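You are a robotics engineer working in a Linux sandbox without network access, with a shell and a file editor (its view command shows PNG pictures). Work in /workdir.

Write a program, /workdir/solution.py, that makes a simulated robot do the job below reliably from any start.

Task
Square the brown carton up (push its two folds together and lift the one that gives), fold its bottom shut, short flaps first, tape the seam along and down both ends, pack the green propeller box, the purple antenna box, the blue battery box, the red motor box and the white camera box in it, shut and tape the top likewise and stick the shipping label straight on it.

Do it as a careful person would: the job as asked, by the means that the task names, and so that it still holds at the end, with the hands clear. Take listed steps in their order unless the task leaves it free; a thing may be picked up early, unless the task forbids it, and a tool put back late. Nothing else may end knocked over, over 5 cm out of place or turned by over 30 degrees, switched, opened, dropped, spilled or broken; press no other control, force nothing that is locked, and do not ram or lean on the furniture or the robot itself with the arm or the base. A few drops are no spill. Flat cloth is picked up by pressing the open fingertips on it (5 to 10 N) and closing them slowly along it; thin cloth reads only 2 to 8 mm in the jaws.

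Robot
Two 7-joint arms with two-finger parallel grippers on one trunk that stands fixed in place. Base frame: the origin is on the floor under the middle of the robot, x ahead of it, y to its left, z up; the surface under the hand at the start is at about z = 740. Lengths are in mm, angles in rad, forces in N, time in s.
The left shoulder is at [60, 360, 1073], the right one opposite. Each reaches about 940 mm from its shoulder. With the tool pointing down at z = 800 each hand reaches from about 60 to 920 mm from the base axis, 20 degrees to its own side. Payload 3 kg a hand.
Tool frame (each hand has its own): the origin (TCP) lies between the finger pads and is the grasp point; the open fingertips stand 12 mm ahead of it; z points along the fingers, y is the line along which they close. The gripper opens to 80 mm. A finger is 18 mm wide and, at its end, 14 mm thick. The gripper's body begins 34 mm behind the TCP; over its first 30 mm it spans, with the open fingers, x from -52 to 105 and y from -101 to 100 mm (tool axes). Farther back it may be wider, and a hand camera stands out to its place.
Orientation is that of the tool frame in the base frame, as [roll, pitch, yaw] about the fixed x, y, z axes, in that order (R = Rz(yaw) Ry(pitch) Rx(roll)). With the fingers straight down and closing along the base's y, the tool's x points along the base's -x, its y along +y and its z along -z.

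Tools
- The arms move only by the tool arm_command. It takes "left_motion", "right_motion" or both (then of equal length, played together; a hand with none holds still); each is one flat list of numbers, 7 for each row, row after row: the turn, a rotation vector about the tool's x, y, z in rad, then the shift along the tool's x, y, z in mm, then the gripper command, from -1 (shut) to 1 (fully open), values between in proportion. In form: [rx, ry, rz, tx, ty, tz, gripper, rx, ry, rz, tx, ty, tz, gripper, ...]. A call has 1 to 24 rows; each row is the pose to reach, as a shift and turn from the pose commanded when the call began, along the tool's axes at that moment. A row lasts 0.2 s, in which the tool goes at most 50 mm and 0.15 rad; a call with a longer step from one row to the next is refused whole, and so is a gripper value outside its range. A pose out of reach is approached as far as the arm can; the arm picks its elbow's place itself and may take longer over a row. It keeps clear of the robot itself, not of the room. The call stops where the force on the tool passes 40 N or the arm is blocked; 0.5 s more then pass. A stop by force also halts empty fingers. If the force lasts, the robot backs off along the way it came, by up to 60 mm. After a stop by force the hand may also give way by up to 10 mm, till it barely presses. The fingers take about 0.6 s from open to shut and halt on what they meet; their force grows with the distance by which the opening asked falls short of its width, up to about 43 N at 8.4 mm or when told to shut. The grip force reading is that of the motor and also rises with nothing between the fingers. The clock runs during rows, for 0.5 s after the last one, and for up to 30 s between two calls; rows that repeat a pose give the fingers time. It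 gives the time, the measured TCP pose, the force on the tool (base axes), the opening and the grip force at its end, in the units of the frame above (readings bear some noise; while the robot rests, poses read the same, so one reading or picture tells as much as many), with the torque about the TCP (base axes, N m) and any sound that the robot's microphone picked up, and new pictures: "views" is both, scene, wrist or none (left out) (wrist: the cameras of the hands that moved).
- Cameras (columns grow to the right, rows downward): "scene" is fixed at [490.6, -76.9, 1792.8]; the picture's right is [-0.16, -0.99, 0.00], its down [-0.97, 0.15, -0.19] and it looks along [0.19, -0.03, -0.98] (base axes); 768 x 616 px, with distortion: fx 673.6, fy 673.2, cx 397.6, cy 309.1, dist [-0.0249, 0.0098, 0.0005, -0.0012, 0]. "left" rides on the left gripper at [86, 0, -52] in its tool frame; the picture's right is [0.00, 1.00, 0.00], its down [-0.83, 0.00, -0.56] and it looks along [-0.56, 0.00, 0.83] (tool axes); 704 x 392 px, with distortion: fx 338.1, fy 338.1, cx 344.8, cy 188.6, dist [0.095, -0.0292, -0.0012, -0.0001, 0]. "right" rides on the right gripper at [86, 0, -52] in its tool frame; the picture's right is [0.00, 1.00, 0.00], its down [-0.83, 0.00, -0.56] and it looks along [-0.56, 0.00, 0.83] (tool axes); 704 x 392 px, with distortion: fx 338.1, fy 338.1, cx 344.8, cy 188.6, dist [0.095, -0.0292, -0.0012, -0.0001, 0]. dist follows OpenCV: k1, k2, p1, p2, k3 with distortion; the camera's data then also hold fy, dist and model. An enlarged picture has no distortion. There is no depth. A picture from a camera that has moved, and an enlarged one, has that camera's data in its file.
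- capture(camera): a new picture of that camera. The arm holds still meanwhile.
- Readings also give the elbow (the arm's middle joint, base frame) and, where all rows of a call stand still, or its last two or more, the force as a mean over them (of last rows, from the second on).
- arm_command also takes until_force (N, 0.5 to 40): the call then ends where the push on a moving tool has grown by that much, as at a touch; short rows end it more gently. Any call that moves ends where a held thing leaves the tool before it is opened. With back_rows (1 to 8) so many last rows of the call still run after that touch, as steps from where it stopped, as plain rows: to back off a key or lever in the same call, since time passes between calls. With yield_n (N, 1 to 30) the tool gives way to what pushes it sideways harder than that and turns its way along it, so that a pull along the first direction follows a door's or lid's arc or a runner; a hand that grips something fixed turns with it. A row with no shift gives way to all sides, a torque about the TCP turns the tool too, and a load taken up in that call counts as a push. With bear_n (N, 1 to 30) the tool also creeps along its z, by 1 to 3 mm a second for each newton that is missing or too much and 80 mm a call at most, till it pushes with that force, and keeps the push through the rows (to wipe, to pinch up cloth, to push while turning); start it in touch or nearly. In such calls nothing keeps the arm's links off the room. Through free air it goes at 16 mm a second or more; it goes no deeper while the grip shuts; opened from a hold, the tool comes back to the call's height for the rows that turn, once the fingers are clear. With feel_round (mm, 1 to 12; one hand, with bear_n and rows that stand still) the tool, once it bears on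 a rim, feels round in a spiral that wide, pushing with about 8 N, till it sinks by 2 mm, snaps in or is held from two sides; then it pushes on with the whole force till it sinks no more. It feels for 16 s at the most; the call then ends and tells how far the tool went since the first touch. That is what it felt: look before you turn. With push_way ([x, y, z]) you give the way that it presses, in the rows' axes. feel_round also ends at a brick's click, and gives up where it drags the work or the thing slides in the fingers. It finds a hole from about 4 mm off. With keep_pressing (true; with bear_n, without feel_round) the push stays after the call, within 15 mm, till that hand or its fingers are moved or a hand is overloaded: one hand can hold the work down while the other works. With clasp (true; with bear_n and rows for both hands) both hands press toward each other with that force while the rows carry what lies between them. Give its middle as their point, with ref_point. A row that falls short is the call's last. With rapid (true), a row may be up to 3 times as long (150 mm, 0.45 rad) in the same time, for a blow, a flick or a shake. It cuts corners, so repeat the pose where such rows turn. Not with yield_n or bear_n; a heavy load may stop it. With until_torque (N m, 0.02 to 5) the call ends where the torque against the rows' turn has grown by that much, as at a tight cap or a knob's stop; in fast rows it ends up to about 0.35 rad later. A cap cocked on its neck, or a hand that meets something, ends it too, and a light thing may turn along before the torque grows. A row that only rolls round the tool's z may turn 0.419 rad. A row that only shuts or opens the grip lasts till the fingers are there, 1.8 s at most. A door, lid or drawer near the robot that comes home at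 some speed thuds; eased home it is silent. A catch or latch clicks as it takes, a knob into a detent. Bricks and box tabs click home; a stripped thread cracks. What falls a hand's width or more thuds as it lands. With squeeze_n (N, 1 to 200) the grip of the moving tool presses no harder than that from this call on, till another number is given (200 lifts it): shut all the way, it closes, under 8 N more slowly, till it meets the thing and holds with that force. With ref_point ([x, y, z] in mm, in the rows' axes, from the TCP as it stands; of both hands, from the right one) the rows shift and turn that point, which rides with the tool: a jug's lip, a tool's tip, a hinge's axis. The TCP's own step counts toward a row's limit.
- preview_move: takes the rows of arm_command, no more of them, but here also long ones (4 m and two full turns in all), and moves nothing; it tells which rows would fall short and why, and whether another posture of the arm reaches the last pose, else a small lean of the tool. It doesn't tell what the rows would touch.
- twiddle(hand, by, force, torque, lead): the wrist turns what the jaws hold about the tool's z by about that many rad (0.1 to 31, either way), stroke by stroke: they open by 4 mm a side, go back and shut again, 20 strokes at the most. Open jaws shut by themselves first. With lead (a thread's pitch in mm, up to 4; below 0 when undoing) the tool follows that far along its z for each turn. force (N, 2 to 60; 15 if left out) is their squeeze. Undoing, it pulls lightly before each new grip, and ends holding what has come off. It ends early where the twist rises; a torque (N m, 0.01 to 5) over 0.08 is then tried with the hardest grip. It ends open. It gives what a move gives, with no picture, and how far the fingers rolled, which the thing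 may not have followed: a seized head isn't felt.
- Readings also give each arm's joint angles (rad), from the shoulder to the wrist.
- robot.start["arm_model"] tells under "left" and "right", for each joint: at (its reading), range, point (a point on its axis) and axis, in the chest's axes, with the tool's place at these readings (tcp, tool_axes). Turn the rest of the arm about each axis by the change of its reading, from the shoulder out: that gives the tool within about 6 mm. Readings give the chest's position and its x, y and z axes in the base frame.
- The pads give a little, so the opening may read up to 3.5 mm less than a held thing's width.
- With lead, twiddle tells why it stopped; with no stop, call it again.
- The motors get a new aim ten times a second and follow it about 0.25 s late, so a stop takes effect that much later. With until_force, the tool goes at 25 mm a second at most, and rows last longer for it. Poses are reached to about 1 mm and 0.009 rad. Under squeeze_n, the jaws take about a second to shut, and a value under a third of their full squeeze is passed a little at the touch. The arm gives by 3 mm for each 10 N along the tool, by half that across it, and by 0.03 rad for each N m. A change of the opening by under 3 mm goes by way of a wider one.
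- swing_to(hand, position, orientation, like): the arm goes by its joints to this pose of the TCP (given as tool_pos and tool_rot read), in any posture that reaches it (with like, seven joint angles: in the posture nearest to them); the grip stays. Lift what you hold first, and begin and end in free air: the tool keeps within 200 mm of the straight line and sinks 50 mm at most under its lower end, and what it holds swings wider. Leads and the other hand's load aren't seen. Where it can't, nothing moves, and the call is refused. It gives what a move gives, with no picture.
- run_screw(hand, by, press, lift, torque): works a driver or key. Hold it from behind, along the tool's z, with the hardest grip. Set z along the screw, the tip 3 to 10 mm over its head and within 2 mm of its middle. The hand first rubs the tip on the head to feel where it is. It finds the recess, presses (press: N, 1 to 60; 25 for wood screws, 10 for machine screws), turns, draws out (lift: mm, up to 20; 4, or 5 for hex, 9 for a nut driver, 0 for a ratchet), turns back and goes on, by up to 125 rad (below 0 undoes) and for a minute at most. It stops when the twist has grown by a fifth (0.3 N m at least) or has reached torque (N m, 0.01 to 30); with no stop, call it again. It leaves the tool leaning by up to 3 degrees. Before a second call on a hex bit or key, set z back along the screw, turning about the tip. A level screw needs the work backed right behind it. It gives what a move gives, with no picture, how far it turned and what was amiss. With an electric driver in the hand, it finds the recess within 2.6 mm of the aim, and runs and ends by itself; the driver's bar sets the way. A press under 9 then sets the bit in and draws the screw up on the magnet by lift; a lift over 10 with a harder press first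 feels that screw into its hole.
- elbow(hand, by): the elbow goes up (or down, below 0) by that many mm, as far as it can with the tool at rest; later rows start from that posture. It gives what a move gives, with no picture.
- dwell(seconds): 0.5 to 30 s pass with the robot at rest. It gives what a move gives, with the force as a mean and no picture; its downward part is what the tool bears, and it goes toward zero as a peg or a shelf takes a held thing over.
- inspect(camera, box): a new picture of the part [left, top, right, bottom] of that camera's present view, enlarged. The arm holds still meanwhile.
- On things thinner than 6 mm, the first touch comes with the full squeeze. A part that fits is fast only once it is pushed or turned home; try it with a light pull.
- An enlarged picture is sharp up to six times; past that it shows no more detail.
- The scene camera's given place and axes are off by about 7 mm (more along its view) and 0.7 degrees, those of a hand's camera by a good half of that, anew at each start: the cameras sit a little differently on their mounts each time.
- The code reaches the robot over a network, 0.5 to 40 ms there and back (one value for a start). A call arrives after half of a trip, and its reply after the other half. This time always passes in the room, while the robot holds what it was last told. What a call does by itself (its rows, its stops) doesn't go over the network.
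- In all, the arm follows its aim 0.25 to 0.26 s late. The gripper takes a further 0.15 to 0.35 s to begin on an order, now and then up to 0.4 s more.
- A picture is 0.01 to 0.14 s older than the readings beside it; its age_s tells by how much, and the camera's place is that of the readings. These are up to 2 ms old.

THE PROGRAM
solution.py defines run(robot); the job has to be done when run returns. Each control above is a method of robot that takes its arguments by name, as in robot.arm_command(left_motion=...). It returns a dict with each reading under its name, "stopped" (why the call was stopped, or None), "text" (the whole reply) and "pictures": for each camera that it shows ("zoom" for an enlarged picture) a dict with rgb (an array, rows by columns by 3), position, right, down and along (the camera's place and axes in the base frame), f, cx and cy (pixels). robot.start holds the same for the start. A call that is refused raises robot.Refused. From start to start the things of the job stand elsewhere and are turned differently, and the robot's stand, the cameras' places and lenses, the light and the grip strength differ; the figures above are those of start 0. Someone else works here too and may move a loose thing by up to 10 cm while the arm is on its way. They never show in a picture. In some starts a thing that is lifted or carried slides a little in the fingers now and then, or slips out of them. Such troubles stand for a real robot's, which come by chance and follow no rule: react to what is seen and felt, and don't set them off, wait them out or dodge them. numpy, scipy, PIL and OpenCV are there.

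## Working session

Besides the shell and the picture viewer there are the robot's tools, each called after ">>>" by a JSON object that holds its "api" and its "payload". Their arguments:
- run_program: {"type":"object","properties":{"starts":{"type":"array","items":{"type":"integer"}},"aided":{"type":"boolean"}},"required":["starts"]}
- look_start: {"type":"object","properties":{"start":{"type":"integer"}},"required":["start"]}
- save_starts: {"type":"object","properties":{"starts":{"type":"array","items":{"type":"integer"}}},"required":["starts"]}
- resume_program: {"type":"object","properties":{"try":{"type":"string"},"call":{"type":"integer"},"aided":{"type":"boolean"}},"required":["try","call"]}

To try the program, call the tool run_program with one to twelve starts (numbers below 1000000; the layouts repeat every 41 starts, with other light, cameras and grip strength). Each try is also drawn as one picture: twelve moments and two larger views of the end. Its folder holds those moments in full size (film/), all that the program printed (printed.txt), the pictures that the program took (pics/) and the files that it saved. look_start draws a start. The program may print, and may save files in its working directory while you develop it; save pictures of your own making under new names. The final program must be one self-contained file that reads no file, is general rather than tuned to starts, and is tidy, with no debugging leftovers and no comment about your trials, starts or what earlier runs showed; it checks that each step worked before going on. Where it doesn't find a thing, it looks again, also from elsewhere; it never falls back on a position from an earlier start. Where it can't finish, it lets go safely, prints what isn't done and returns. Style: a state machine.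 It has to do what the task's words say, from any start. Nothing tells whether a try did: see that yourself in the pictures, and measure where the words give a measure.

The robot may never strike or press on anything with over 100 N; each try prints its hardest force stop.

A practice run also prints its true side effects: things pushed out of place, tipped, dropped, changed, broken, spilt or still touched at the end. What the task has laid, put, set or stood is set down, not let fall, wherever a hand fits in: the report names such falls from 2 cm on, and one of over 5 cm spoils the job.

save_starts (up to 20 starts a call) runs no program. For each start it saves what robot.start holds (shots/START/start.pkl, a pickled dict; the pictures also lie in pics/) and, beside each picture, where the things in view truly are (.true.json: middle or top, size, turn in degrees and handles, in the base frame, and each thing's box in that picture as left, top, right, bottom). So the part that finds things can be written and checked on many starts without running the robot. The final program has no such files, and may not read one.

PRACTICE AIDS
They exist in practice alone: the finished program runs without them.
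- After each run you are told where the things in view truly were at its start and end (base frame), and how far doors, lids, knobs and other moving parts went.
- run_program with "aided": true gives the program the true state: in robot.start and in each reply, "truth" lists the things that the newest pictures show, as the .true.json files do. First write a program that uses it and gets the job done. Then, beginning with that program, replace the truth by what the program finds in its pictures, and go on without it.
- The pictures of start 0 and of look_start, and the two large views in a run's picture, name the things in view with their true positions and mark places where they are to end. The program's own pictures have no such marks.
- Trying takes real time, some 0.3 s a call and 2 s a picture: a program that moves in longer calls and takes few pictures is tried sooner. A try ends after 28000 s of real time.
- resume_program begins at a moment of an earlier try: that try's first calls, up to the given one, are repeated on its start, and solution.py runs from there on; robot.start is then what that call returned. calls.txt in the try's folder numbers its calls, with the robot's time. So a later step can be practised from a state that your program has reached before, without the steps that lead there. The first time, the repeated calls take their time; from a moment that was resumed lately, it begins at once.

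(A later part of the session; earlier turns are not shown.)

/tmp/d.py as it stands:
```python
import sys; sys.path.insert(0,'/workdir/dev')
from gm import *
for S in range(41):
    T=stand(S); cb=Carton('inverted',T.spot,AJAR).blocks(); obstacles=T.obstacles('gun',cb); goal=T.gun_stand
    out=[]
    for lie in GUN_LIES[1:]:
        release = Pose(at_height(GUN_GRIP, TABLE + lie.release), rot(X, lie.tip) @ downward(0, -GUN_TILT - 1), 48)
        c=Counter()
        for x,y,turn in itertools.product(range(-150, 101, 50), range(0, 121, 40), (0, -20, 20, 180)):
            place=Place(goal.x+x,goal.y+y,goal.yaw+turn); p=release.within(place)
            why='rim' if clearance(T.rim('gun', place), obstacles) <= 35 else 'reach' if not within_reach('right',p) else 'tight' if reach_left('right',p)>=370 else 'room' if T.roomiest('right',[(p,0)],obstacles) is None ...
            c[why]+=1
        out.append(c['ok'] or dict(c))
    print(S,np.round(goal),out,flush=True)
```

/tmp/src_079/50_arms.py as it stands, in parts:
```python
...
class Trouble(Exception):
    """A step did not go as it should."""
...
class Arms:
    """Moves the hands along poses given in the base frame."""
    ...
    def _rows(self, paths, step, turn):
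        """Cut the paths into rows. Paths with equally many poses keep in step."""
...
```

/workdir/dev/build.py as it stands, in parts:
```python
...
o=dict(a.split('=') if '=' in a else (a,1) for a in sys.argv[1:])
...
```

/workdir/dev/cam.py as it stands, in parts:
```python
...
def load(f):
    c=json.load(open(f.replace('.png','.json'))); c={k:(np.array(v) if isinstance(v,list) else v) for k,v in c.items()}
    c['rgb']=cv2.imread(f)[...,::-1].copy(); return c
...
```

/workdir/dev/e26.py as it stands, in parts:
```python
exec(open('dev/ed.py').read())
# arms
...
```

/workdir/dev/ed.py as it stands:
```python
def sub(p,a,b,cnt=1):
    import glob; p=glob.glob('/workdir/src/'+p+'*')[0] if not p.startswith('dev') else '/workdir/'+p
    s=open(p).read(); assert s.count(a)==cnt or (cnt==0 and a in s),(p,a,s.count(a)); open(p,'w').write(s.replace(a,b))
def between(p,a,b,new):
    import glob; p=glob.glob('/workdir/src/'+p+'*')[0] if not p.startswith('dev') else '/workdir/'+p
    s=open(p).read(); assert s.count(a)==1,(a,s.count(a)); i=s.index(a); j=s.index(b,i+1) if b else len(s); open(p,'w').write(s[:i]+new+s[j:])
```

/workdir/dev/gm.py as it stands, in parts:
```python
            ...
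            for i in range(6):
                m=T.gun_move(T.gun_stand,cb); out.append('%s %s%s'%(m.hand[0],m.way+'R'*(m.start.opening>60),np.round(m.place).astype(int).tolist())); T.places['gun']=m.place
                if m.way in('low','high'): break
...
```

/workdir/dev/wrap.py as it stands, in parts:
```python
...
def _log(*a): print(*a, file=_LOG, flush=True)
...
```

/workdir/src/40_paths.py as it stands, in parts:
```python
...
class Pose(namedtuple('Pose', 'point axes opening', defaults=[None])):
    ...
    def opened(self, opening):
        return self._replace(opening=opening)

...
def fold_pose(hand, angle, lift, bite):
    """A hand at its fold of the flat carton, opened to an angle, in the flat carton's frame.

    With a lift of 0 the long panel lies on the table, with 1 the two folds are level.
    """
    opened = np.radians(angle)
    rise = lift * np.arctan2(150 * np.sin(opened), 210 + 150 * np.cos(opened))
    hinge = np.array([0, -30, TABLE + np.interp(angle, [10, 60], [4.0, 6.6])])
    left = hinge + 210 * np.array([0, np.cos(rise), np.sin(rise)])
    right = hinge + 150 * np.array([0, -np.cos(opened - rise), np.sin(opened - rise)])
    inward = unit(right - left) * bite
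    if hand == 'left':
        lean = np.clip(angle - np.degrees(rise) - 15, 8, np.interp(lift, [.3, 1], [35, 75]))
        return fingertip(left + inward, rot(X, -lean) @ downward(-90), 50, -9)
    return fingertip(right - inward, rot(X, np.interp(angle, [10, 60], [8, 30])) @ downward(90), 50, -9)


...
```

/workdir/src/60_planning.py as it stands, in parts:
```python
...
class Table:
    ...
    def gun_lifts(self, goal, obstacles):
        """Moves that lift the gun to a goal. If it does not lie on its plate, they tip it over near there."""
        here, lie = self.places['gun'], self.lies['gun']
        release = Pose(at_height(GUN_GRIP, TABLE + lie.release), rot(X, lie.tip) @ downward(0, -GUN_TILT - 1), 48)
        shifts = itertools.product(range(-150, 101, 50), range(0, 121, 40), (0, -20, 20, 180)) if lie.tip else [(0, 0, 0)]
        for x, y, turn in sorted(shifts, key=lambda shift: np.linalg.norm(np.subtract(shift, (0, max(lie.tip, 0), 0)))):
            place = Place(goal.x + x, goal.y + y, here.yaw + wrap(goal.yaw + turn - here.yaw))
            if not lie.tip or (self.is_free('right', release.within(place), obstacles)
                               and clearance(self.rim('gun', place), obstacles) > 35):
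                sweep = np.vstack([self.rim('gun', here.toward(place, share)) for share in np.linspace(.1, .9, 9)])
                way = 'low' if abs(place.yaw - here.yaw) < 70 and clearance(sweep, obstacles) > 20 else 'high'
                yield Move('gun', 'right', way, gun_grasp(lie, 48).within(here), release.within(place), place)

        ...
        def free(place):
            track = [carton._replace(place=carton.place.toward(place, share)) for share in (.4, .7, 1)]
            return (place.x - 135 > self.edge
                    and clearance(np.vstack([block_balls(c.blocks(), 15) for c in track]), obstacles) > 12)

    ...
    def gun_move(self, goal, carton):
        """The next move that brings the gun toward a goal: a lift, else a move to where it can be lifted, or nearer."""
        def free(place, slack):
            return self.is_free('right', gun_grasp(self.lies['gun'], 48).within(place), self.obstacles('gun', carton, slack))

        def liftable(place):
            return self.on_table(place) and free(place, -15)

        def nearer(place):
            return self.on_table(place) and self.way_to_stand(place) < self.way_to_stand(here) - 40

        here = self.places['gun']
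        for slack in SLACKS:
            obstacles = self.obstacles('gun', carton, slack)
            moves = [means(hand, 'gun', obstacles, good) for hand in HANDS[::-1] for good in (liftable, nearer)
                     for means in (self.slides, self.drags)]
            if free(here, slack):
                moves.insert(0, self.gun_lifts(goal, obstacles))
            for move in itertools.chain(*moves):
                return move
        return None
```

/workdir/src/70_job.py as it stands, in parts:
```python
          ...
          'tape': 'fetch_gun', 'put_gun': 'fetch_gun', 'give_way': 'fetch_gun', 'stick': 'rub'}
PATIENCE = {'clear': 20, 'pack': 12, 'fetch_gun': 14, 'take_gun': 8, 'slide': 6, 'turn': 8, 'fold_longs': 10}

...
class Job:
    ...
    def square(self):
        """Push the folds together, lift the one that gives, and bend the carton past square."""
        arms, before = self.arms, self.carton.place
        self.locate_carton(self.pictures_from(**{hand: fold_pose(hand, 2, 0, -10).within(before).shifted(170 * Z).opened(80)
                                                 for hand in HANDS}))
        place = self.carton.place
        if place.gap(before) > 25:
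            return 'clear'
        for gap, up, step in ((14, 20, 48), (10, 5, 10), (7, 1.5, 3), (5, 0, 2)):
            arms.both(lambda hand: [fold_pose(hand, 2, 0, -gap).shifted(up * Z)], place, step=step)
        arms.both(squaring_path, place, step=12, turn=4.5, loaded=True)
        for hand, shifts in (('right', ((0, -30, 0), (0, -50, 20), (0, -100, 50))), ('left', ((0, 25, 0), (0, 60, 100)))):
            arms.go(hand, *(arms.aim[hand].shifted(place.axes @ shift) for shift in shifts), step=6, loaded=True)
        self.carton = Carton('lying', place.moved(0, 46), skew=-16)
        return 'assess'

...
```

```bash
cd /workdir; export OMP_NUM_THREADS=1; sed -i 's/(0, -20, 20, 180))/(0, -20, 20, -50, 50, -90, 90, 180))/; s/for lie in GUN_LIES\[1:\]/for lie in GUN_LIES[4:]/; s/for S in range(41)/for S in (3,4,17,21,25,33,35,37,38)/' /tmp/d.py; sed -i "s/c\[why\]+=1/c[turn if why=='ok' else why]+=1/" /tmp/d.py; timeout 550 python /tmp/d.py
```

```text
3 [ 581. -496.   24.] [{'reach': 51, 'tight': 15, 'room': 25, 'rim': 101}]
4 [ 758. -476.    0.] [{'room': 27, 20: 1, 'reach': 21, -90: 2, 'rim': 141}]
17 [ 751. -474.   14.] [{'room': 30, 'reach': 28, 'rim': 132, -20: 2}]
21 [ 625. -505.   19.] [{'reach': 50, 'tight': 14, 'room': 32, 'rim': 94, 0: 2}]
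25 [ 620. -362.   24.] [{'reach': 36, 'tight': 10, 'rim': 119, 'room': 27}]
33 [ 687. -532.   24.] [{'reach': 39, 'tight': 5, 'room': 26, 'rim': 122}]
35 [ 580. -452.   24.] [{'reach': 45, 'tight': 15, 'room': 23, 'rim': 108, 0: 1}]
37 [ 616. -488.   24.] [{'reach': 44, 'tight': 12, 'room': 28, 'rim': 107, 0: 1}]
38 [ 743. -494.    0.] [{'room': 27, 20: 1, 'reach': 23, -90: 2, 'rim': 136, 0: 2, -20: 1}]
```

```bash
cd /workdir; export OMP_NUM_THREADS=1; sed -i 's/(0, -20, 20, -50, 50, -90, 90, 180))/(0, -20, 20, 180))/; s/range(0, 121, 40)/range(-40, 121, 40)/' /tmp/d.py; sed -i "s/c\[turn if why=='ok' else why\]+=1/c[y if why=='ok' else why]+=1/" /tmp/d.py; timeout 550 python /tmp/d.py; python - <<'E'
import pickle,numpy as np
L=pickle.load(open('/workdir/dev/lay.pkl','rb'))
for S in (3,25,33,36,6,40): print(S,{k:np.round(v) for k,v in L[S].items() if k in('gun','edge','board','shirts','feeder')})
E
```

```text
3 [ 581. -496.   24.] [{'reach': 50, 'rim': 53, 'tight': 11, 'room': 6}]
4 [ 758. -476.    0.] [{'room': 24, -40: 12, 'reach': 11, 0: 1, 'rim': 72}]
17 [ 751. -474.   14.] [{-40: 11, 'room': 22, 'reach': 18, 'rim': 67, 0: 2}]
21 [ 625. -505.   19.] [{'reach': 41, 'tight': 13, 'rim': 50, 'room': 12, 0: 2, -40: 2}]
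25 [ 620. -362.   24.] [{'reach': 32, 'tight': 13, 'rim': 61, 'room': 13, -40: 1}]
33 [ 687. -532.   24.] [{'reach': 33, 'tight': 6, 'rim': 68, -40: 8, 'room': 5}]
35 [ 580. -452.   24.] [{'reach': 45, 'rim': 57, 'tight': 11, 'room': 6, 0: 1}]
37 [ 616. -488.   24.] [{'reach': 42, 'rim': 57, 'tight': 10, 'room': 10, 0: 1}]
38 [ 743. -494.    0.] [{'room': 24, 'reach': 15, 0: 4, 'rim': 65, -40: 12}]
3 {'edge': np.float64(240.0), 'board': array([ 812., -352.,    3.]), 'gun': array([ 581., -496.,   -2.]), 'feeder': array([804.,   6.,  13.]), 'shirts': array([635., 303.,   0.])}
25 {'edge': np.float64(290.0), 'board': array([ 845., -220.,    5.]), 'gun': array([ 620., -342.,    1.]), 'feeder': array([845., 167., -10.]), 'shirts': array([685., 448.,   0.])}
33 {'edge': np.float64(240.0), 'board': array([ 796., -221.,   -6.]), 'gun': array([ 687., -532.,   24.]), 'feeder': array([773., 105., -15.]), 'shirts': array([635., 353.,   0.])}
36 {'edge': np.float64(240.0), 'board': array([ 819., -351.,    3.]), 'gun': array([ 632., -657.,    9.]), 'feeder': array([755., -51.,   6.]), 'shirts': array([635., 253.,   0.])}
6 {'edge': np.float64(340.0), 'board': array([ 915., -342.,   -3.]), 'gun': array([ 668., -648.,   12.]), 'feeder': array([854., -23.,  -1.]), 'shirts': array([735., 254.,   0.])}
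40 {'edge': np.float64(340.0), 'board': array([ 903., -223.,    1.]), 'gun': array([ 692., -382.,  -16.]), 'feeder': array([830., 211.,  -6.]), 'shirts': array([735., 453.,   0.])}
```

View /workdir/start0/pics/000_scene.png

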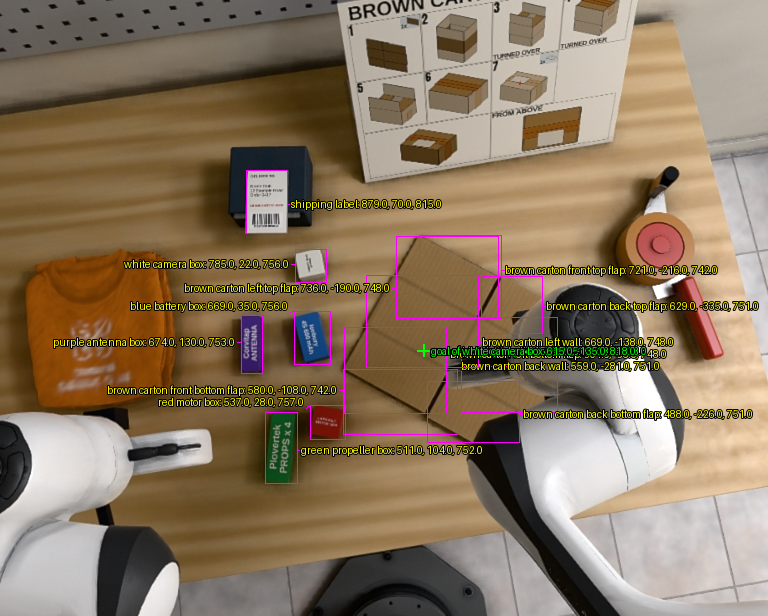

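```bash
cd /workdir; export OMP_NUM_THREADS=1; cat > /tmp/e1.py <<'E'
exec(open('dev/ed.py').read())
sub('60',"""        shifts = itertools.product(range(-150, 101, 50), range(0, 121, 40), (0, -20, 20, 180)) if lie.tip else [(0, 0, 0)]
""","""        ys = range(-40 * (lie.tip < 0), 121, 40)
        shifts = itertools.product(range(-150, 101, 50), ys, (0, -20, 20, 180)) if lie.tip else [(0, 0, 0)]
""")
sub('60',"""            if free(here, slack):
                moves.insert(0, self.gun_lifts(goal, obstacles))
            for move in itertools.chain(*moves):
""","""            for move in self.gun_lifts(goal, obstacles) if free(here, slack) else itertools.chain(*moves):
""")
sub('70',"""PATIENCE = {'clear': 20, 'pack': 12, 'fetch_gun': 14, 'take_gun': 8, 'slide': 6, 'turn': 8, 'fold_longs': 10}""",
"""PATIENCE = {'clear': 20, 'slide': 6, 'turn': 8, 'fold_longs': 10, 'take_gun': 8, 'tape': 8, 'fetch_gun': 14, 'pack': 12}""")
sub('70',"""((14, 20, 48), (10, 5, 10), (7, 1.5, 3), (5, 0, 2))""","""((14, 20, 48), (10, 5, 10), (7, 2, 3), (5, .5, 2))""")
E
python /tmp/e1.py; sed -i "s/m=T.gun_move(T.gun_stand,cb); out.append('%s/m=T.gun_move(T.gun_stand,cb)\n                if m is None: out.append('NONE'); break\n                out.append('%s/" dev/gm.py; timeout 250 python dev/gm.py 3:4; grep -n "square" runs/078_start17/log.txt | cut -c1-330 | head -30
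```

```text
3 4  [500, -541, 108] 0s r high[631,-496,24]
117:STATE square call 59 t 98
118:60 t99  square:1927>pictures_from:1656>travel:1653>travel:1304>rise:1277 | L [485.4, -38.9, 1039.5] F[-0.1, -0.4, -0.6] o80.0 q[0.49, 0.06, 0.22, 2.14, 0.28, 0.79, -1.04] | R [486.0, -386.8, 1040.3] F[0.8, 0.1, -0.3] o80.0 q[-0.02, -0.31, -0.14, 2.49, 0.28, 1.01, -1.87]
119:61 t101  square:1927>pictures_from:1656>travel:1653>travel:1309 | L [489.6, -12.6, 925.1] F[0.1, 0.6, -0.1] o80.0 q[0.49, 0.23, 0.21, 2.21, 0.1, 0.61, -0.97] | R [481.6, -417.0, 929.9] F[-0.5, -0.7, -0.4] o80.0 q[-0.04, -0.12, -0.13, 2.61, 0.2, 0.68, -1.88]
120:62 t101 capture square:1927>pictures_from:1657>look:767>capture:760 left
121:63 t101 capture square:1927>pictures_from:1657>look:767>capture:760 right
124:64 t103  square:1933>both:1254 | L [485.5, -7.1, 776.3] F[-1.6, 0.1, -0.6] o52.1 q[0.5, 0.56, 0.18, 2.21, 0.05, 0.3, -0.96] | R [483.6, -415.4, 781.6] F[-0.3, 0.2, 2.1] o50.1 q[-0.07, 0.33, -0.03, 2.57, 0.53, 0.3, -2.18]
125:65 t104  square:1933>both:1254 | L [486.9, -12.3, 758.6] F[-0.9, 0.6, 0.2] o64.0 q[0.52, 0.61, 0.17, 2.17, 0.03, 0.28, -0.95] | R [487.0, -413.5, 764.1] F[0.3, 0.3, 0.1] o50.1 q[-0.09, 0.39, 0.0, 2.54, 0.55, 0.26, -2.19]
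126:66 t106  square:1933>both:1254 | L [485.9, -15.2, 755.9] F[0.4, 0.2, 0.5] o50.2 q[0.52, 0.62, 0.18, 2.17, 0.04, 0.27, -0.94] | R [487.0, -410.2, 761.3] F[0.2, -0.2, -0.3] o50.1 q[-0.1, 0.4, 0.02, 2.54, 0.57, 0.25, -2.21]
127:67 t107  square:1933>both:1254 | L [485.8, -17.1, 753.5] F[0.6, -1.0, -0.1] o50.2 q[0.53, 0.63, 0.17, 2.16, 0.04, 0.26, -0.94] | R [485.0, -408.5, 759.0] F[0.4, 0.4, -1.7] o50.1 q[-0.1, 0.4, 0.03, 2.55, 0.58, 0.24, -2.21] STOP stopped in row 2 (left hand): the force on the tool passed its limit at 40 N (the readings are from
128:TROUBLE square Trouble('stopped in row 2 (left hand): the force on the tool passed its limit at 40 N (the readings are from after the stop); the commanded pose is now the measured one')
156:STATE square call 83 t 129
157:84 t130  square:1927>pictures_from:1656>travel:1653>travel:1304>rise:1277 | L [486.8, -38.6, 1040.3] F[0.4, 0.2, -1.3] o80.1 q[0.48, 0.06, 0.23, 2.13, 0.28, 0.79, -1.04] | R [485.7, -388.6, 1038.8] F[0.9, -0.2, -0.7] o80.2 q[0.02, -0.3, -0.18, 2.48, 0.26, 1.02, -1.87]
158:85 t133  square:1927>pictures_from:1656>travel:1653>travel:1309 | L [486.3, -14.5, 924.8] F[-0.6, 0.6, 0.1] o80.1 q[0.48, 0.23, 0.22, 2.21, 0.1, 0.62, -0.97] | R [483.5, -412.9, 931.4] F[-1.1, 0.3, -0.2] o80.2 q[0.0, -0.12, -0.16, 2.61, 0.2, 0.68, -1.88]
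159:86 t133 capture square:1927>pictures_from:1657>look:767>capture:760 left
160:87 t133 capture square:1927>pictures_from:1657>look:767>capture:760 right
163:88 t134  square:1933>both:1254 | L [485.4, -8.1, 775.5] F[-0.5, -0.4, 0.7] o50.4 q[0.52, 0.56, 0.17, 2.2, 0.07, 0.3, -0.98] | R [481.9, -420.8, 777.9] F[-0.9, 0.7, 1.8] o49.7 q[-0.05, 0.34, -0.05, 2.57, 0.55, 0.29, -2.21]
164:89 t135  square:1933>both:1254 | L [482.6, -14.5, 758.3] F[0.2, 0.1, 0.8] o50.4 q[0.55, 0.61, 0.16, 2.18, 0.07, 0.27, -0.96] | R [485.8, -414.7, 767.1] F[0.4, -0.2, 0.3] o49.7 q[-0.06, 0.38, -0.03, 2.55, 0.57, 0.27, -2.22]
165:90 t136  square:1933>both:1254 | L [482.4, -15.9, 755.9] F[-0.9, 0.4, 0.5] o50.4 q[0.55, 0.62, 0.16, 2.18, 0.07, 0.27, -0.96] | R [483.2, -412.9, 762.2] F[0.2, 0.6, 0.2] o49.7 q[-0.07, 0.39, -0.01, 2.55, 0.59, 0.26, -2.22]
166:91 t137  square:1933>both:1254 | L [483.2, -19.5, 754.2] F[0.7, 0.2, -0.4] o50.4 q[0.56, 0.62, 0.15, 2.16, 0.06, 0.28, -0.95] | R [484.3, -410.0, 760.0] F[-0.6, 0.1, -0.6] o49.7 q[-0.07, 0.4, -0.0, 2.54, 0.59, 0.26, -2.22]
167:92 t138  square:1934>both:1254 | L [483.5, -24.4, 753.6] F[-0.2, 0.2, 1.0] o50.4 q[0.57, 0.63, 0.15, 2.15, 0.06, 0.29, -0.94] | R [484.3, -405.3, 758.7] F[0.5, 0.4, -0.2] o49.7 q[-0.07, 0.4, 0.0, 2.54, 0.6, 0.25, -2.22] STOP stopped in row 2 (left hand): the force on the tool passed its limit at 40 N (the readings are from a
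168:TROUBLE square Trouble('stopped in row 2 (left hand): the force on the tool passed its limit at 40 N (the readings are from after the stop); the commanded pose is now the measured one')
196:STATE square call 108 t 161
197:109 t162  square:1927>pictures_from:1656>travel:1653>travel:1304>rise:1277 | L [487.8, -40.4, 1038.5] F[0.6, 0.2, -0.4] o80.1 q[0.55, 0.06, 0.16, 2.13, 0.29, 0.78, -1.05] | R [486.9, -389.2, 1041.1] F[0.9, -0.3, -0.1] o80.1 q[0.04, -0.3, -0.2, 2.48, 0.25, 1.02, -1.85]
198:110 t164  square:1927>pictures_from:1656>travel:1653>travel:1309 | L [482.3, -11.6, 927.1] F[0.1, 0.0, 0.6] o80.1 q[0.55, 0.21, 0.16, 2.23, 0.13, 0.61, -0.97] | R [487.9, -414.4, 931.3] F[-0.9, 0.0, 0.7] o80.1 q[0.03, -0.1, -0.2, 2.59, 0.2, 0.69, -1.9]
199:111 t164 capture square:1927>pictures_from:1657>look:767>capture:760 left
200:112 t164 capture square:1927>pictures_from:1657>look:767>capture:760 right
203:113 t166  square:1933>both:1254 | L [485.1, -12.3, 773.5] F[0.1, -0.4, 1.1] o52.2 q[0.58, 0.57, 0.13, 2.19, 0.12, 0.3, -1.0] | R [485.1, -419.0, 778.2] F[0.4, 0.5, 0.3] o50.1 q[-0.02, 0.34, -0.08, 2.56, 0.58, 0.3, -2.22]
204:114 t167  square:1933>both:1254 | L [487.2, -13.8, 759.1] F[0.4, -0.4, 0.1] o50.2 q[0.58, 0.61, 0.13, 2.17, 0.12, 0.28, -1.0] | R [488.0, -417.1, 765.5] F[-0.2, -0.3, 1.5] o50.1 q[-0.04, 0.39, -0.05, 2.53, 0.6, 0.28, -2.24]
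205:115 t168  square:1933>both:1254 | L [485.5, -18.1, 756.5] F[0.7, -0.2, -0.3] o50.2 q[0.59, 0.62, 0.13, 2.16, 0.12, 0.28, -0.99] | R [487.7, -413.3, 761.3] F[-0.2, -1.1, 0.0] o50.1 q[-0.04, 0.4, -0.04, 2.53, 0.61, 0.28, -2.25]
206:116 t169  square:1933>both:1254 | L [485.4, -20.1, 753.9] F[0.1, -0.3, 0.6] o50.2 q[0.59, 0.63, 0.13, 2.15, 0.12, 0.28, -0.99] | R [486.8, -410.7, 758.9] F[-0.5, -0.4, -0.4] o50.1 q[-0.04, 0.4, -0.03, 2.53, 0.61, 0.26, -2.25]
```

```bash
cd /workdir; export OMP_NUM_THREADS=1; cat > /tmp/e1.py <<'E'
exec(open('dev/ed.py').read())
sub('40',"[10, 60], [4.0, 6.6]","[10, 60], [4.4, 6.6]")
sub('40',"np.degrees(rise) - 15, 8,","np.degrees(rise) - 15, 6,")
E
python /tmp/e1.py; ls dev/x*.py; cat dev/x5.py | head -40; grep -n "the held thing left" runs/07*/log.txt | grep -v TROUBLE | cut -c1-260 | head
```

```text
dev/x1.py
dev/x2.py
dev/x3.py
dev/x4.py
dev/x5.py
# practice of the recovery: open the fingers at a random row of the gun's way
_N=[0]; _rng=[None]
def _drop(j):
    _N[0]+=1; j.visits.clear(); j.taped=False; _TR.clear()
    if j.robot.t>T_END: raise _Stop
    _rng[0]=_rng[0] or np.random.default_rng(int(j.table.gun_home.x*100))
    table,arms,(att,place,_,_)=j.table,j.arms,j.carton
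    _log('STATE drop call',j.robot.n,'t %.0f'%j.robot.t); j.rest('left')
    grasp=j.reach_for('gun','right',gun_grasp().within(table.places['gun']),np.array([0,-60,120]))
    way=table.choose_gun_way(grasp,j.carton); j.pick_up('right',grasp,22,200)
    R=lambda x,up,lean,y=0: gun_pose(x,top_of(att)+up,lean,y).within(place)
    rows=arms._rows({'right':way},30,8.4)[0]['right']; a=arms.aim['right']; arms.aim['right']=rows[-1]
    n=len(rows); rows+=[rows[-1]]*2+arms._rows({'right':[drawn_in('right',R(70,70,0,-150)),R(FAR_WALL+20,35,FAR_LEAN),R(FAR_WALL+20,-10,FAR_LEAN)]},48,8.4)[0]['right']; arms.aim['right']=a
    k=int(_rng[0].integers(12,min(len(rows)-3,33))); _log('   DROP row',k,'of',n,len(rows))
    rows=rows[:k]+[r.opened(45) for r in rows[k:k+3]]
    try:
        if len(rows)>24: arms.go('right',*rows[:12],loaded=True); rows=rows[12:]
        arms.go('right',*rows,loaded=True)
    except Trouble: pass
    j.loads={}; j.taped=True; j.let_go()
    return 'fetch_gun'
T_END=820
_ct=Job.check_tape
Job.flip=_drop
Job.check_tape=lambda j: _drop(j) if _N[0] else _ct(j)
runs/071_start15/log.txt:125:58 t106  clear:1784>rearrange:1673>set_down:1645>travel:1543>travel:1253>rise:1226 | L [595.3, 13.9, 926.6] F[0.0, 1.4, 0.6] o0.0 q[0.34, 0.44, 0.25, 1.87, -0.15, 0.85, -0.7] STOP stopped in row 4 (left hand): the held thing left t
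runs/071_start15/log.txt:669:433 t821  tape:1963 | (l F[0.0, 1.0, 7.0]) | R [501.7, -578.2, 1109.1] F[0.8, 0.2, -1.4] o0.3 q[-0.0, -0.37, -0.48, 2.4, 0.04, 0.79, -0.65] TEXT heard: thud STOP stopped in row 1 (right hand): the held thing left the tool; the comm
runs/071_start33/log.txt:97:42 t77  clear:1784>rearrange:1671 | L [588.3, 31.5, 831.3] F[0.4, 0.6, -0.2] o0.0 q[0.48, 0.56, 0.08, 1.94, -0.08, 0.64, 0.44] STOP stopped in row 3 (left hand): the held thing left the tool; the commanded pose is now the measured o
runs/071_start33/log.txt:444:291 t546  tape:1991 | L [513.0, -139.2, 954.0] F[-0.5, 0.9, 1.7] o49.5 q[0.53, 0.4, 0.3, 2.0, 2.45, 0.41, 0.39] | (r F[-0.0, 1.0, 4.0]) STOP stopped in row 3 (right hand): the held thing left the tool; the commanded pose is now the
runs/071_start35/log.txt:274:167 t312  take_gun:1933 | (l F[1.0, -0.0, 9.0]) | R [531.3, -471.3, 1062.9] F[-0.1, -0.3, -0.2] o0.2 q[-0.65, -0.34, 0.4, 2.53, 0.35, 0.63, -0.48] TEXT heard: thud STOP stopped in row 13 (right hand): the held thing left the tool; 
runs/071_start7/log.txt:70:27 t52  clear:1784>rearrange:1673>set_down:1646 | L [505.9, 244.7, 784.9] F[-0.4, 0.6, 0.6] o6.9 q[0.4, 0.37, -0.12, 2.5, 0.15, 0.28, 0.14] STOP stopped in row 1 (left hand): the held thing left the tool; the commanded pose is now th
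runs/071_start7/log.txt:673:450 t864  peel:2088 | L [840.1, 58.5, 866.3] F[-0.2, 0.6, -0.3] o0.0 q[0.42, 0.98, -0.11, 1.26, -1.53, 0.3, 0.3] STOP stopped in row 9 (left hand): the held thing left the tool; the commanded pose is now the measured one
runs/078_start13/log.txt:230:143 t271  tape:2081 | (l F[-1.0, 1.0, 8.0]) | R [700.9, -148.4, 1157.0] F[-0.4, 3.2, 0.7] o0.1 q[-0.04, 0.63, 0.07, 1.22, 1.11, 1.84, 1.06] STOP stopped in row 9 (right hand): the held thing left the tool; the commanded pose is now
runs/078_start15/log.txt:412:278 t539  pack:2198 | L [408.4, 206.7, 825.5] F[0.2, 0.1, 0.3] o0.1 q[-0.07, 0.12, 0.4, 2.72, -1.76, 0.3, -1.15] STOP stopped in row 3 (left hand): the held thing left the tool; the commanded pose is now the measured one
runs/078_start2/log.txt:406:270 t536  pack:2201>travel:1653>travel:1304>rise:1277 | L [380.5, 376.0, 1039.4] F[-1.0, -0.5, 0.3] o0.7 q[0.09, -0.43, -0.28, 2.56, 0.17, 1.4, 0.58] STOP stopped in row 5 (left hand): the held thing left the tool; the commanded pos
```

```bash
cd /workdir; export OMP_NUM_THREADS=1; cat > dev/x6.py <<'E'
# practice of the recovery: open the fingers at a random row of the gun's way
_go=Arms.go; _D={}
def _go2(self,hand,*path,**o):
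    f=_sys._getframe(1); fn=f.f_code.co_name
    if hand=='right' and o.get('step')==30 and len(path)>=4 and fn in ('take_gun','tape','put_gun'):
        j=f.f_locals['self']
        if not _D:
            rng=_D['rng']=np.random.default_rng(int(j.table.gun_home.x*100))
            _D['plan']=[('inverted',('take_gun','tape')[rng.integers(2)]),
                        [('inverted','put_gun'),('upright','take_gun'),('upright','tape'),('upright','put_gun')][rng.integers(4)]]
        key=(j.carton.attitude,fn)
        if key in _D['plan']:
            _D['plan'].remove(key)
            rows=self._rows({'right':path},30,8.4)[0]['right']
            k=int(_D['rng'].integers(max(1,len(rows)//5),len(rows))); _log('   DROP',key,'row',k,'of',len(rows))
            rows=rows[:k]+[rows[k].opened(60)]*3
            try:
                if len(rows)>24: _go(self,'right',*rows[:12],loaded=True); rows=rows[12:]
                _go(self,'right',*rows,loaded=True)
            except Trouble: pass
            j.loads={}
            raise Trouble('practice drop')
    return _go(self,hand,*path,**o)
Arms.go=_go2
E
python dev/build.py exp=x6.py max=9
```

```text
2590 lines
```

>>> {"api": "run_program", "payload": {"starts": [117,107,85,90,120,95,99,84,87,102,98,111], "aided": true}}

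```text
start 117: the program ran to its end; ended at 292 s after 140 calls; force stops 0; side effects: none; picture: runs/080_start117/film.png
truly, at the start (base frame, mm): green propeller box middle [670.0, 161.0, 752.0], turned -130.0 degrees; brown carton inside top [643.0, -74.0, 818.0], turned 172.0 degrees; purple antenna box middle [518.0, 268.0, 753.0], turned 62.0 degrees; blue battery box middle [559.0, 82.0, 756.0], turned 40.0 degrees; red motor box middle [633.0, 261.0, 757.0], turned -13.0 degrees; white camera box middle [442.0, 144.0, 756.0], turned 78.0 degrees; shipping label middle [796.0, 165.0, 815.0], turned -61.0 degrees; folded orange t-shirt middle [635.0, 453.0, 792.0], turned -90.0 degrees; brown carton back top flap middle [475.0, -185.0, 751.0], turned to 0.0 degrees (shut 90.0, open 0.0); folded orange t-shirt middle [635.0, 448.0, 771.0], turned -89.0 degrees; brown carton back wall middle [488.0, -97.0, 751.0], turned to 178.0 degrees (shut 90.0, open 0.0); brown carton front top flap middle [623.0, -206.0, 742.0], turned to 0.0 degrees (shut 90.0, open 0.0); brown carton left top flap middle [654.0, -207.0, 748.0], turned to 0.0 degrees (shut 90.0, open 0.0); folded orange t-shirt middle [635.0, 453.0, 750.0], turned -91.0 degrees; brown carton left wall middle [666.0, -123.0, 748.0], turned to 2.0 degrees (shut 90.0, open 0.0); brown carton back bottom flap middle [501.0, -9.0, 751.0], turned to 0.0 degrees (shut 90.0, open 0.0)
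truly, at the end (base frame, mm): brown carton middle [483.0, -81.0, 742.0], turned -111.0 degrees; green propeller box middle [405.0, 270.0, 752.0], turned -180.0 degrees; purple antenna box middle [518.0, 268.0, 753.0], turned 62.0 degrees; blue battery box middle [631.0, 95.0, 756.0], turned 45.0 degrees; red motor box middle [633.0, 261.0, 757.0], turned -13.0 degrees; white camera box middle [442.0, 144.0, 756.0], turned 78.0 degrees; shipping label middle [796.0, 165.0, 815.0], turned -61.0 degrees; folded orange t-shirt middle [635.0, 453.0, 792.0], turned -90.0 degrees; folded orange t-shirt middle [635.0, 448.0, 771.0], turned -89.0 degrees; folded orange t-shirt middle [635.0, 453.0, 750.0], turned -91.0 degrees; red tape gun middle [580.0, -421.0, 769.0], turned -1.0 degrees
truly, parts that move: brown carton back top flap turns from 90 (shut) to 0 (open) degrees: 0 at the start, 0 to 0 on the way, 0 at the end; brown carton back wall turns from 90 (shut) to 0 (open) degrees: 178 at the start, 77.6 to 178 on the way, 115.7 at the end; brown carton front top flap turns from 90 (shut) to 0 (open) degrees: 0 at the start, 0 to 0.1 on the way, 0.1 at the end; brown carton left top flap turns from 90 (shut) to 0 (open) degrees: 0 at the start, 0 to 0 on the way, 0 at the end; brown carton left wall turns from 90 (shut) to 0 (open) degrees: 2 at the start, 2 to 102.4 on the way, 64.3 at the end; brown carton back bottom flap turns from 90 (shut) to 0 (open) degrees: 0 at the start, 0 to 0 on the way, 0 at the end; brown carton right bottom flap turns from 90 (shut) to 0 (open) degrees: -0 at the start, -0 to -0 on the way, 0 at the end; brown carton right top flap turns from 90 (shut) to 0 (open) degrees: -0 at the start, -0 to -0 on the way, 0 at the end
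stand: the right hand fell 81 mm short
stand: the right hand fell 81 mm short
stand: the right hand fell 81 mm short
stand: the right hand fell 81 mm short
Not done: shut the bottom, tape the bottom, pack the green box, pack the purple box, pack the blue box, pack the red box, pack the white box, shut the top, tape the top, stick the label
end t 292 calls 140

start 107: the program ran to its end; ended at 572 s after 277 calls; force stops 0; side effects: none; picture: runs/080_start107/film.png
truly, at the start (base frame, mm): green propeller box middle [531.0, 246.0, 752.0], turned 179.0 degrees; brown carton inside top [536.0, -11.0, 818.0], turned 160.0 degrees; purple antenna box middle [724.0, 223.0, 753.0], turned 169.0 degrees; blue battery box middle [739.0, 62.0, 756.0], turned -18.0 degrees; red motor box middle [649.0, 125.0, 757.0], turned 49.0 degrees; white camera box middle [465.0, 178.0, 756.0], turned -42.0 degrees; shipping label middle [845.0, 167.0, 815.0], turned -100.0 degrees; folded orange t-shirt middle [685.0, 453.0, 792.0], turned -90.0 degrees; folded orange t-shirt middle [685.0, 448.0, 771.0], turned -89.0 degrees; brown carton left wall middle [550.0, -63.0, 748.0], turned to 2.0 degrees (shut 90.0, open 0.0); brown carton left top flap middle [521.0, -143.0, 748.0], turned to 0.0 degrees (shut 90.0, open 0.0); folded orange t-shirt middle [685.0, 454.0, 750.0], turned -91.0 degrees; brown carton front top flap middle [491.0, -137.0, 742.0], turned to 0.0 degrees (shut 90.0, open 0.0); brown carton left bottom flap middle [578.0, 17.0, 748.0], turned to 0.0 degrees (shut 90.0, open 0.0); brown carton front bottom flap middle [551.0, 31.0, 742.0], turned to 0.0 degrees (shut 90.0, open 0.0); brown carton back wall middle [380.0, -2.0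, 751.0], turned to 178.0 degrees (shut 90.0, open 0.0)
truly, at the end (base frame, mm): brown carton middle [451.0, -19.0, 866.0], turned -150.0 degrees; green propeller box middle [531.0, 247.0, 752.0], turned 179.0 degrees; brown carton inside top [489.0, -85.0, 911.0], turned -150.0 degrees; purple antenna box middle [724.0, 224.0, 753.0], turned 169.0 degrees; blue battery box middle [736.0, 63.0, 756.0], turned -16.0 degrees; red motor box middle [649.0, 125.0, 757.0], turned 49.0 degrees; white camera box middle [465.0, 178.0, 756.0], turned -42.0 degrees; shipping label middle [845.0, 167.0, 815.0], turned -100.0 degrees; brown carton back bottom flap middle [507.0, -128.0, 940.0], turned to 52.9 degrees (shut 90.0, open 0.0); brown carton right bottom flap middle [428.0, -122.0, 911.0], turned to 93.8 degrees (shut 90.0, open 0.0); brown carton front bottom flap middle [464.0, -41.0, 945.0], turned to 42.6 degrees (shut 90.0, open 0.0); brown carton back wall middle [522.0, -155.0, 866.0], turned to 92.6 degrees (shut 90.0, open 0.0); brown carton right wall middle [394.0, -140.0, 866.0], turned to 87.4 degrees (shut 90.0, open 0.0); brown carton left bottom flap middle [545.0, -51.0, 911.0], turned to 92.7 degrees (shut 90.0, open 0.0); folded orange t-shirt middle [685.0, 453.0, 792.0], turned -90.0 degrees; brown carton left wall middle [579.0, -33.0, 866.0], turned to 87.4 degrees (shut 90.0, open 0.0)
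truly, parts that move: brown carton left wall turns from 90 (shut) to 0 (open) degrees: 2 at the start, 2 to 105.1 on the way, 87.4 at the end; brown carton left top flap turns from 90 (shut) to 0 (open) degrees: 0 at the start, 0 to 1.2 on the way, 1.2 at the end; brown carton front top flap turns from 90 (shut) to 0 (open) degrees: 0 at the start, -3.8 to 0.9 on the way, 0.8 at the end; brown carton left bottom flap turns from 90 (shut) to 0 (open) degrees: 0 at the start, 0 to 172 on the way, 92.7 at the end; brown carton front bottom flap turns from 90 (shut) to 0 (open) degrees: 0 at the start, 0 to 90.4 on the way, 42.6 at the end; brown carton back wall turns from 90 (shut) to 0 (open) degrees: 178 at the start, 74.9 to 178 on the way, 92.6 at the end; brown carton back bottom flap turns from 90 (shut) to 0 (open) degrees: 0 at the start, -0.3 to 90.4 on the way, 52.9 at the end; brown carton right bottom flap turns from 90 (shut) to 0 (open) degrees: -0 at the start, -0 to 172 on the way, 93.8 at the end
tape: practice drop
fetch_gun: found no way to get at the gun
fetch_gun: found no way to get at the gun
fetch_gun: found no way to get at the gun
fetch_gun: found no way to get at the gun
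fetch_gun: found no way to get at the gun
fetch_gun: found no way to get at the gun
fetch_gun: found no way to get at the gun
fetch_gun: found no way to get at the gun
dev stop: fetch_gun found no way to get at the gun call 277
end t 572 calls 277

start 85: the program ran to its end; ended at 1195 s after 610 calls; force stops 0; side effects: green propeller box was let fall 2 cm into its place; picture: runs/080_start85/film.png
truly, at the start (base frame, mm): green propeller box middle [689.0, -13.0, 752.0], turned -123.0 degrees; brown carton inside top [541.0, -166.0, 818.0], turned -163.0 degrees; purple antenna box middle [620.0, 94.0, 753.0], turned -81.0 degrees; blue battery box middle [452.0, -12.0, 756.0], turned 142.0 degrees; red motor box middle [441.0, 89.0, 757.0], turned 71.0 degrees; white camera box middle [520.0, 91.0, 756.0], turned 57.0 degrees; shipping label middle [804.0, 6.0, 815.0], turned -77.0 degrees; folded orange t-shirt middle [635.0, 303.0, 792.0], turned -90.0 degrees; folded orange t-shirt middle [635.0, 298.0, 771.0], turned -89.0 degrees; red tape gun middle [581.0, -494.0, 769.0], turned -2.0 degrees; brown carton left top flap middle [608.0, -281.0, 748.0], turned to 0.0 degrees (shut 90.0, open 0.0); label feeder middle [836.0, 14.0, 777.0], turned -77.0 degrees; brown carton front top flap middle [580.0, -293.0, 742.0], turned to 0.0 degrees (shut 90.0, open 0.0); brown carton back top flap middle [437.0, -337.0, 751.0], turned to 0.0 degrees (shut 90.0, open 0.0); brown carton left wall middle [583.0, -199.0, 748.0], turned to 2.0 degrees (shut 90.0, open 0.0); brown carton back wall middle [411.0, -252.0, 751.0], turned to 178.0 degrees (shut 90.0, open 0.0)
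truly, at the end (base frame, mm): brown carton middle [488.0, -130.0, 792.0], turned 25.0 degrees; shipping label middle [505.0, -166.0, 845.0], turned -66.0 degrees; red tape gun middle [581.0, -494.0, 769.0], turned -2.0 degrees; folded orange t-shirt middle [635.0, 303.0, 792.0], turned -90.0 degrees; folded orange t-shirt middle [635.0, 298.0, 771.0], turned -89.0 degrees; folded orange t-shirt middle [635.0, 304.0, 750.0], turned -91.0 degrees; brown carton back top flap middle [542.0, -232.0, 843.0], turned to 89.7 degrees (shut 90.0, open 0.0)
truly, parts that move: brown carton left top flap turns from 90 (shut) to 0 (open) degrees: 0 at the start, 0 to 91.4 on the way, 89.8 at the end; brown carton front top flap turns from 90 (shut) to 0 (open) degrees: 0 at the start, -89.3 to 90.1 on the way, 90.1 at the end; brown carton back top flap turns from 90 (shut) to 0 (open) degrees: 0 at the start, -83.6 to 90.1 on the way, 89.7 at the end; brown carton left wall turns from 90 (shut) to 0 (open) degrees: 2 at the start, 2 to 105.5 on the way, 87.4 at the end; brown carton back wall turns from 90 (shut) to 0 (open) degrees: 178 at the start, 74.5 to 178 on the way, 92.6 at the end; brown carton right top flap turns from 90 (shut) to 0 (open) degrees: -0 at the start, -0 to 91.1 on the way, 89.8 at the end; brown carton left bottom flap turns from 90 (shut) to 0 (open) degrees: 0 at the start, 0 to 172 on the way, 89.7 at the end; brown carton front bottom flap turns from 90 (shut) to 0 (open) degrees: 0 at the start, 0 to 90.4 on the way, 90 at the end
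fetch_gun: stopped in row 1 (right hand): the held thing left the tool; the commanded pose is now the measured one
take_gun: practice drop
put_gun: practice drop
The job is done.
end t 1195 calls 610

start 90: the program ran to its end; ended at 1478 s after 765 calls; force stops 0; side effects: none; picture: runs/080_start90/film.png
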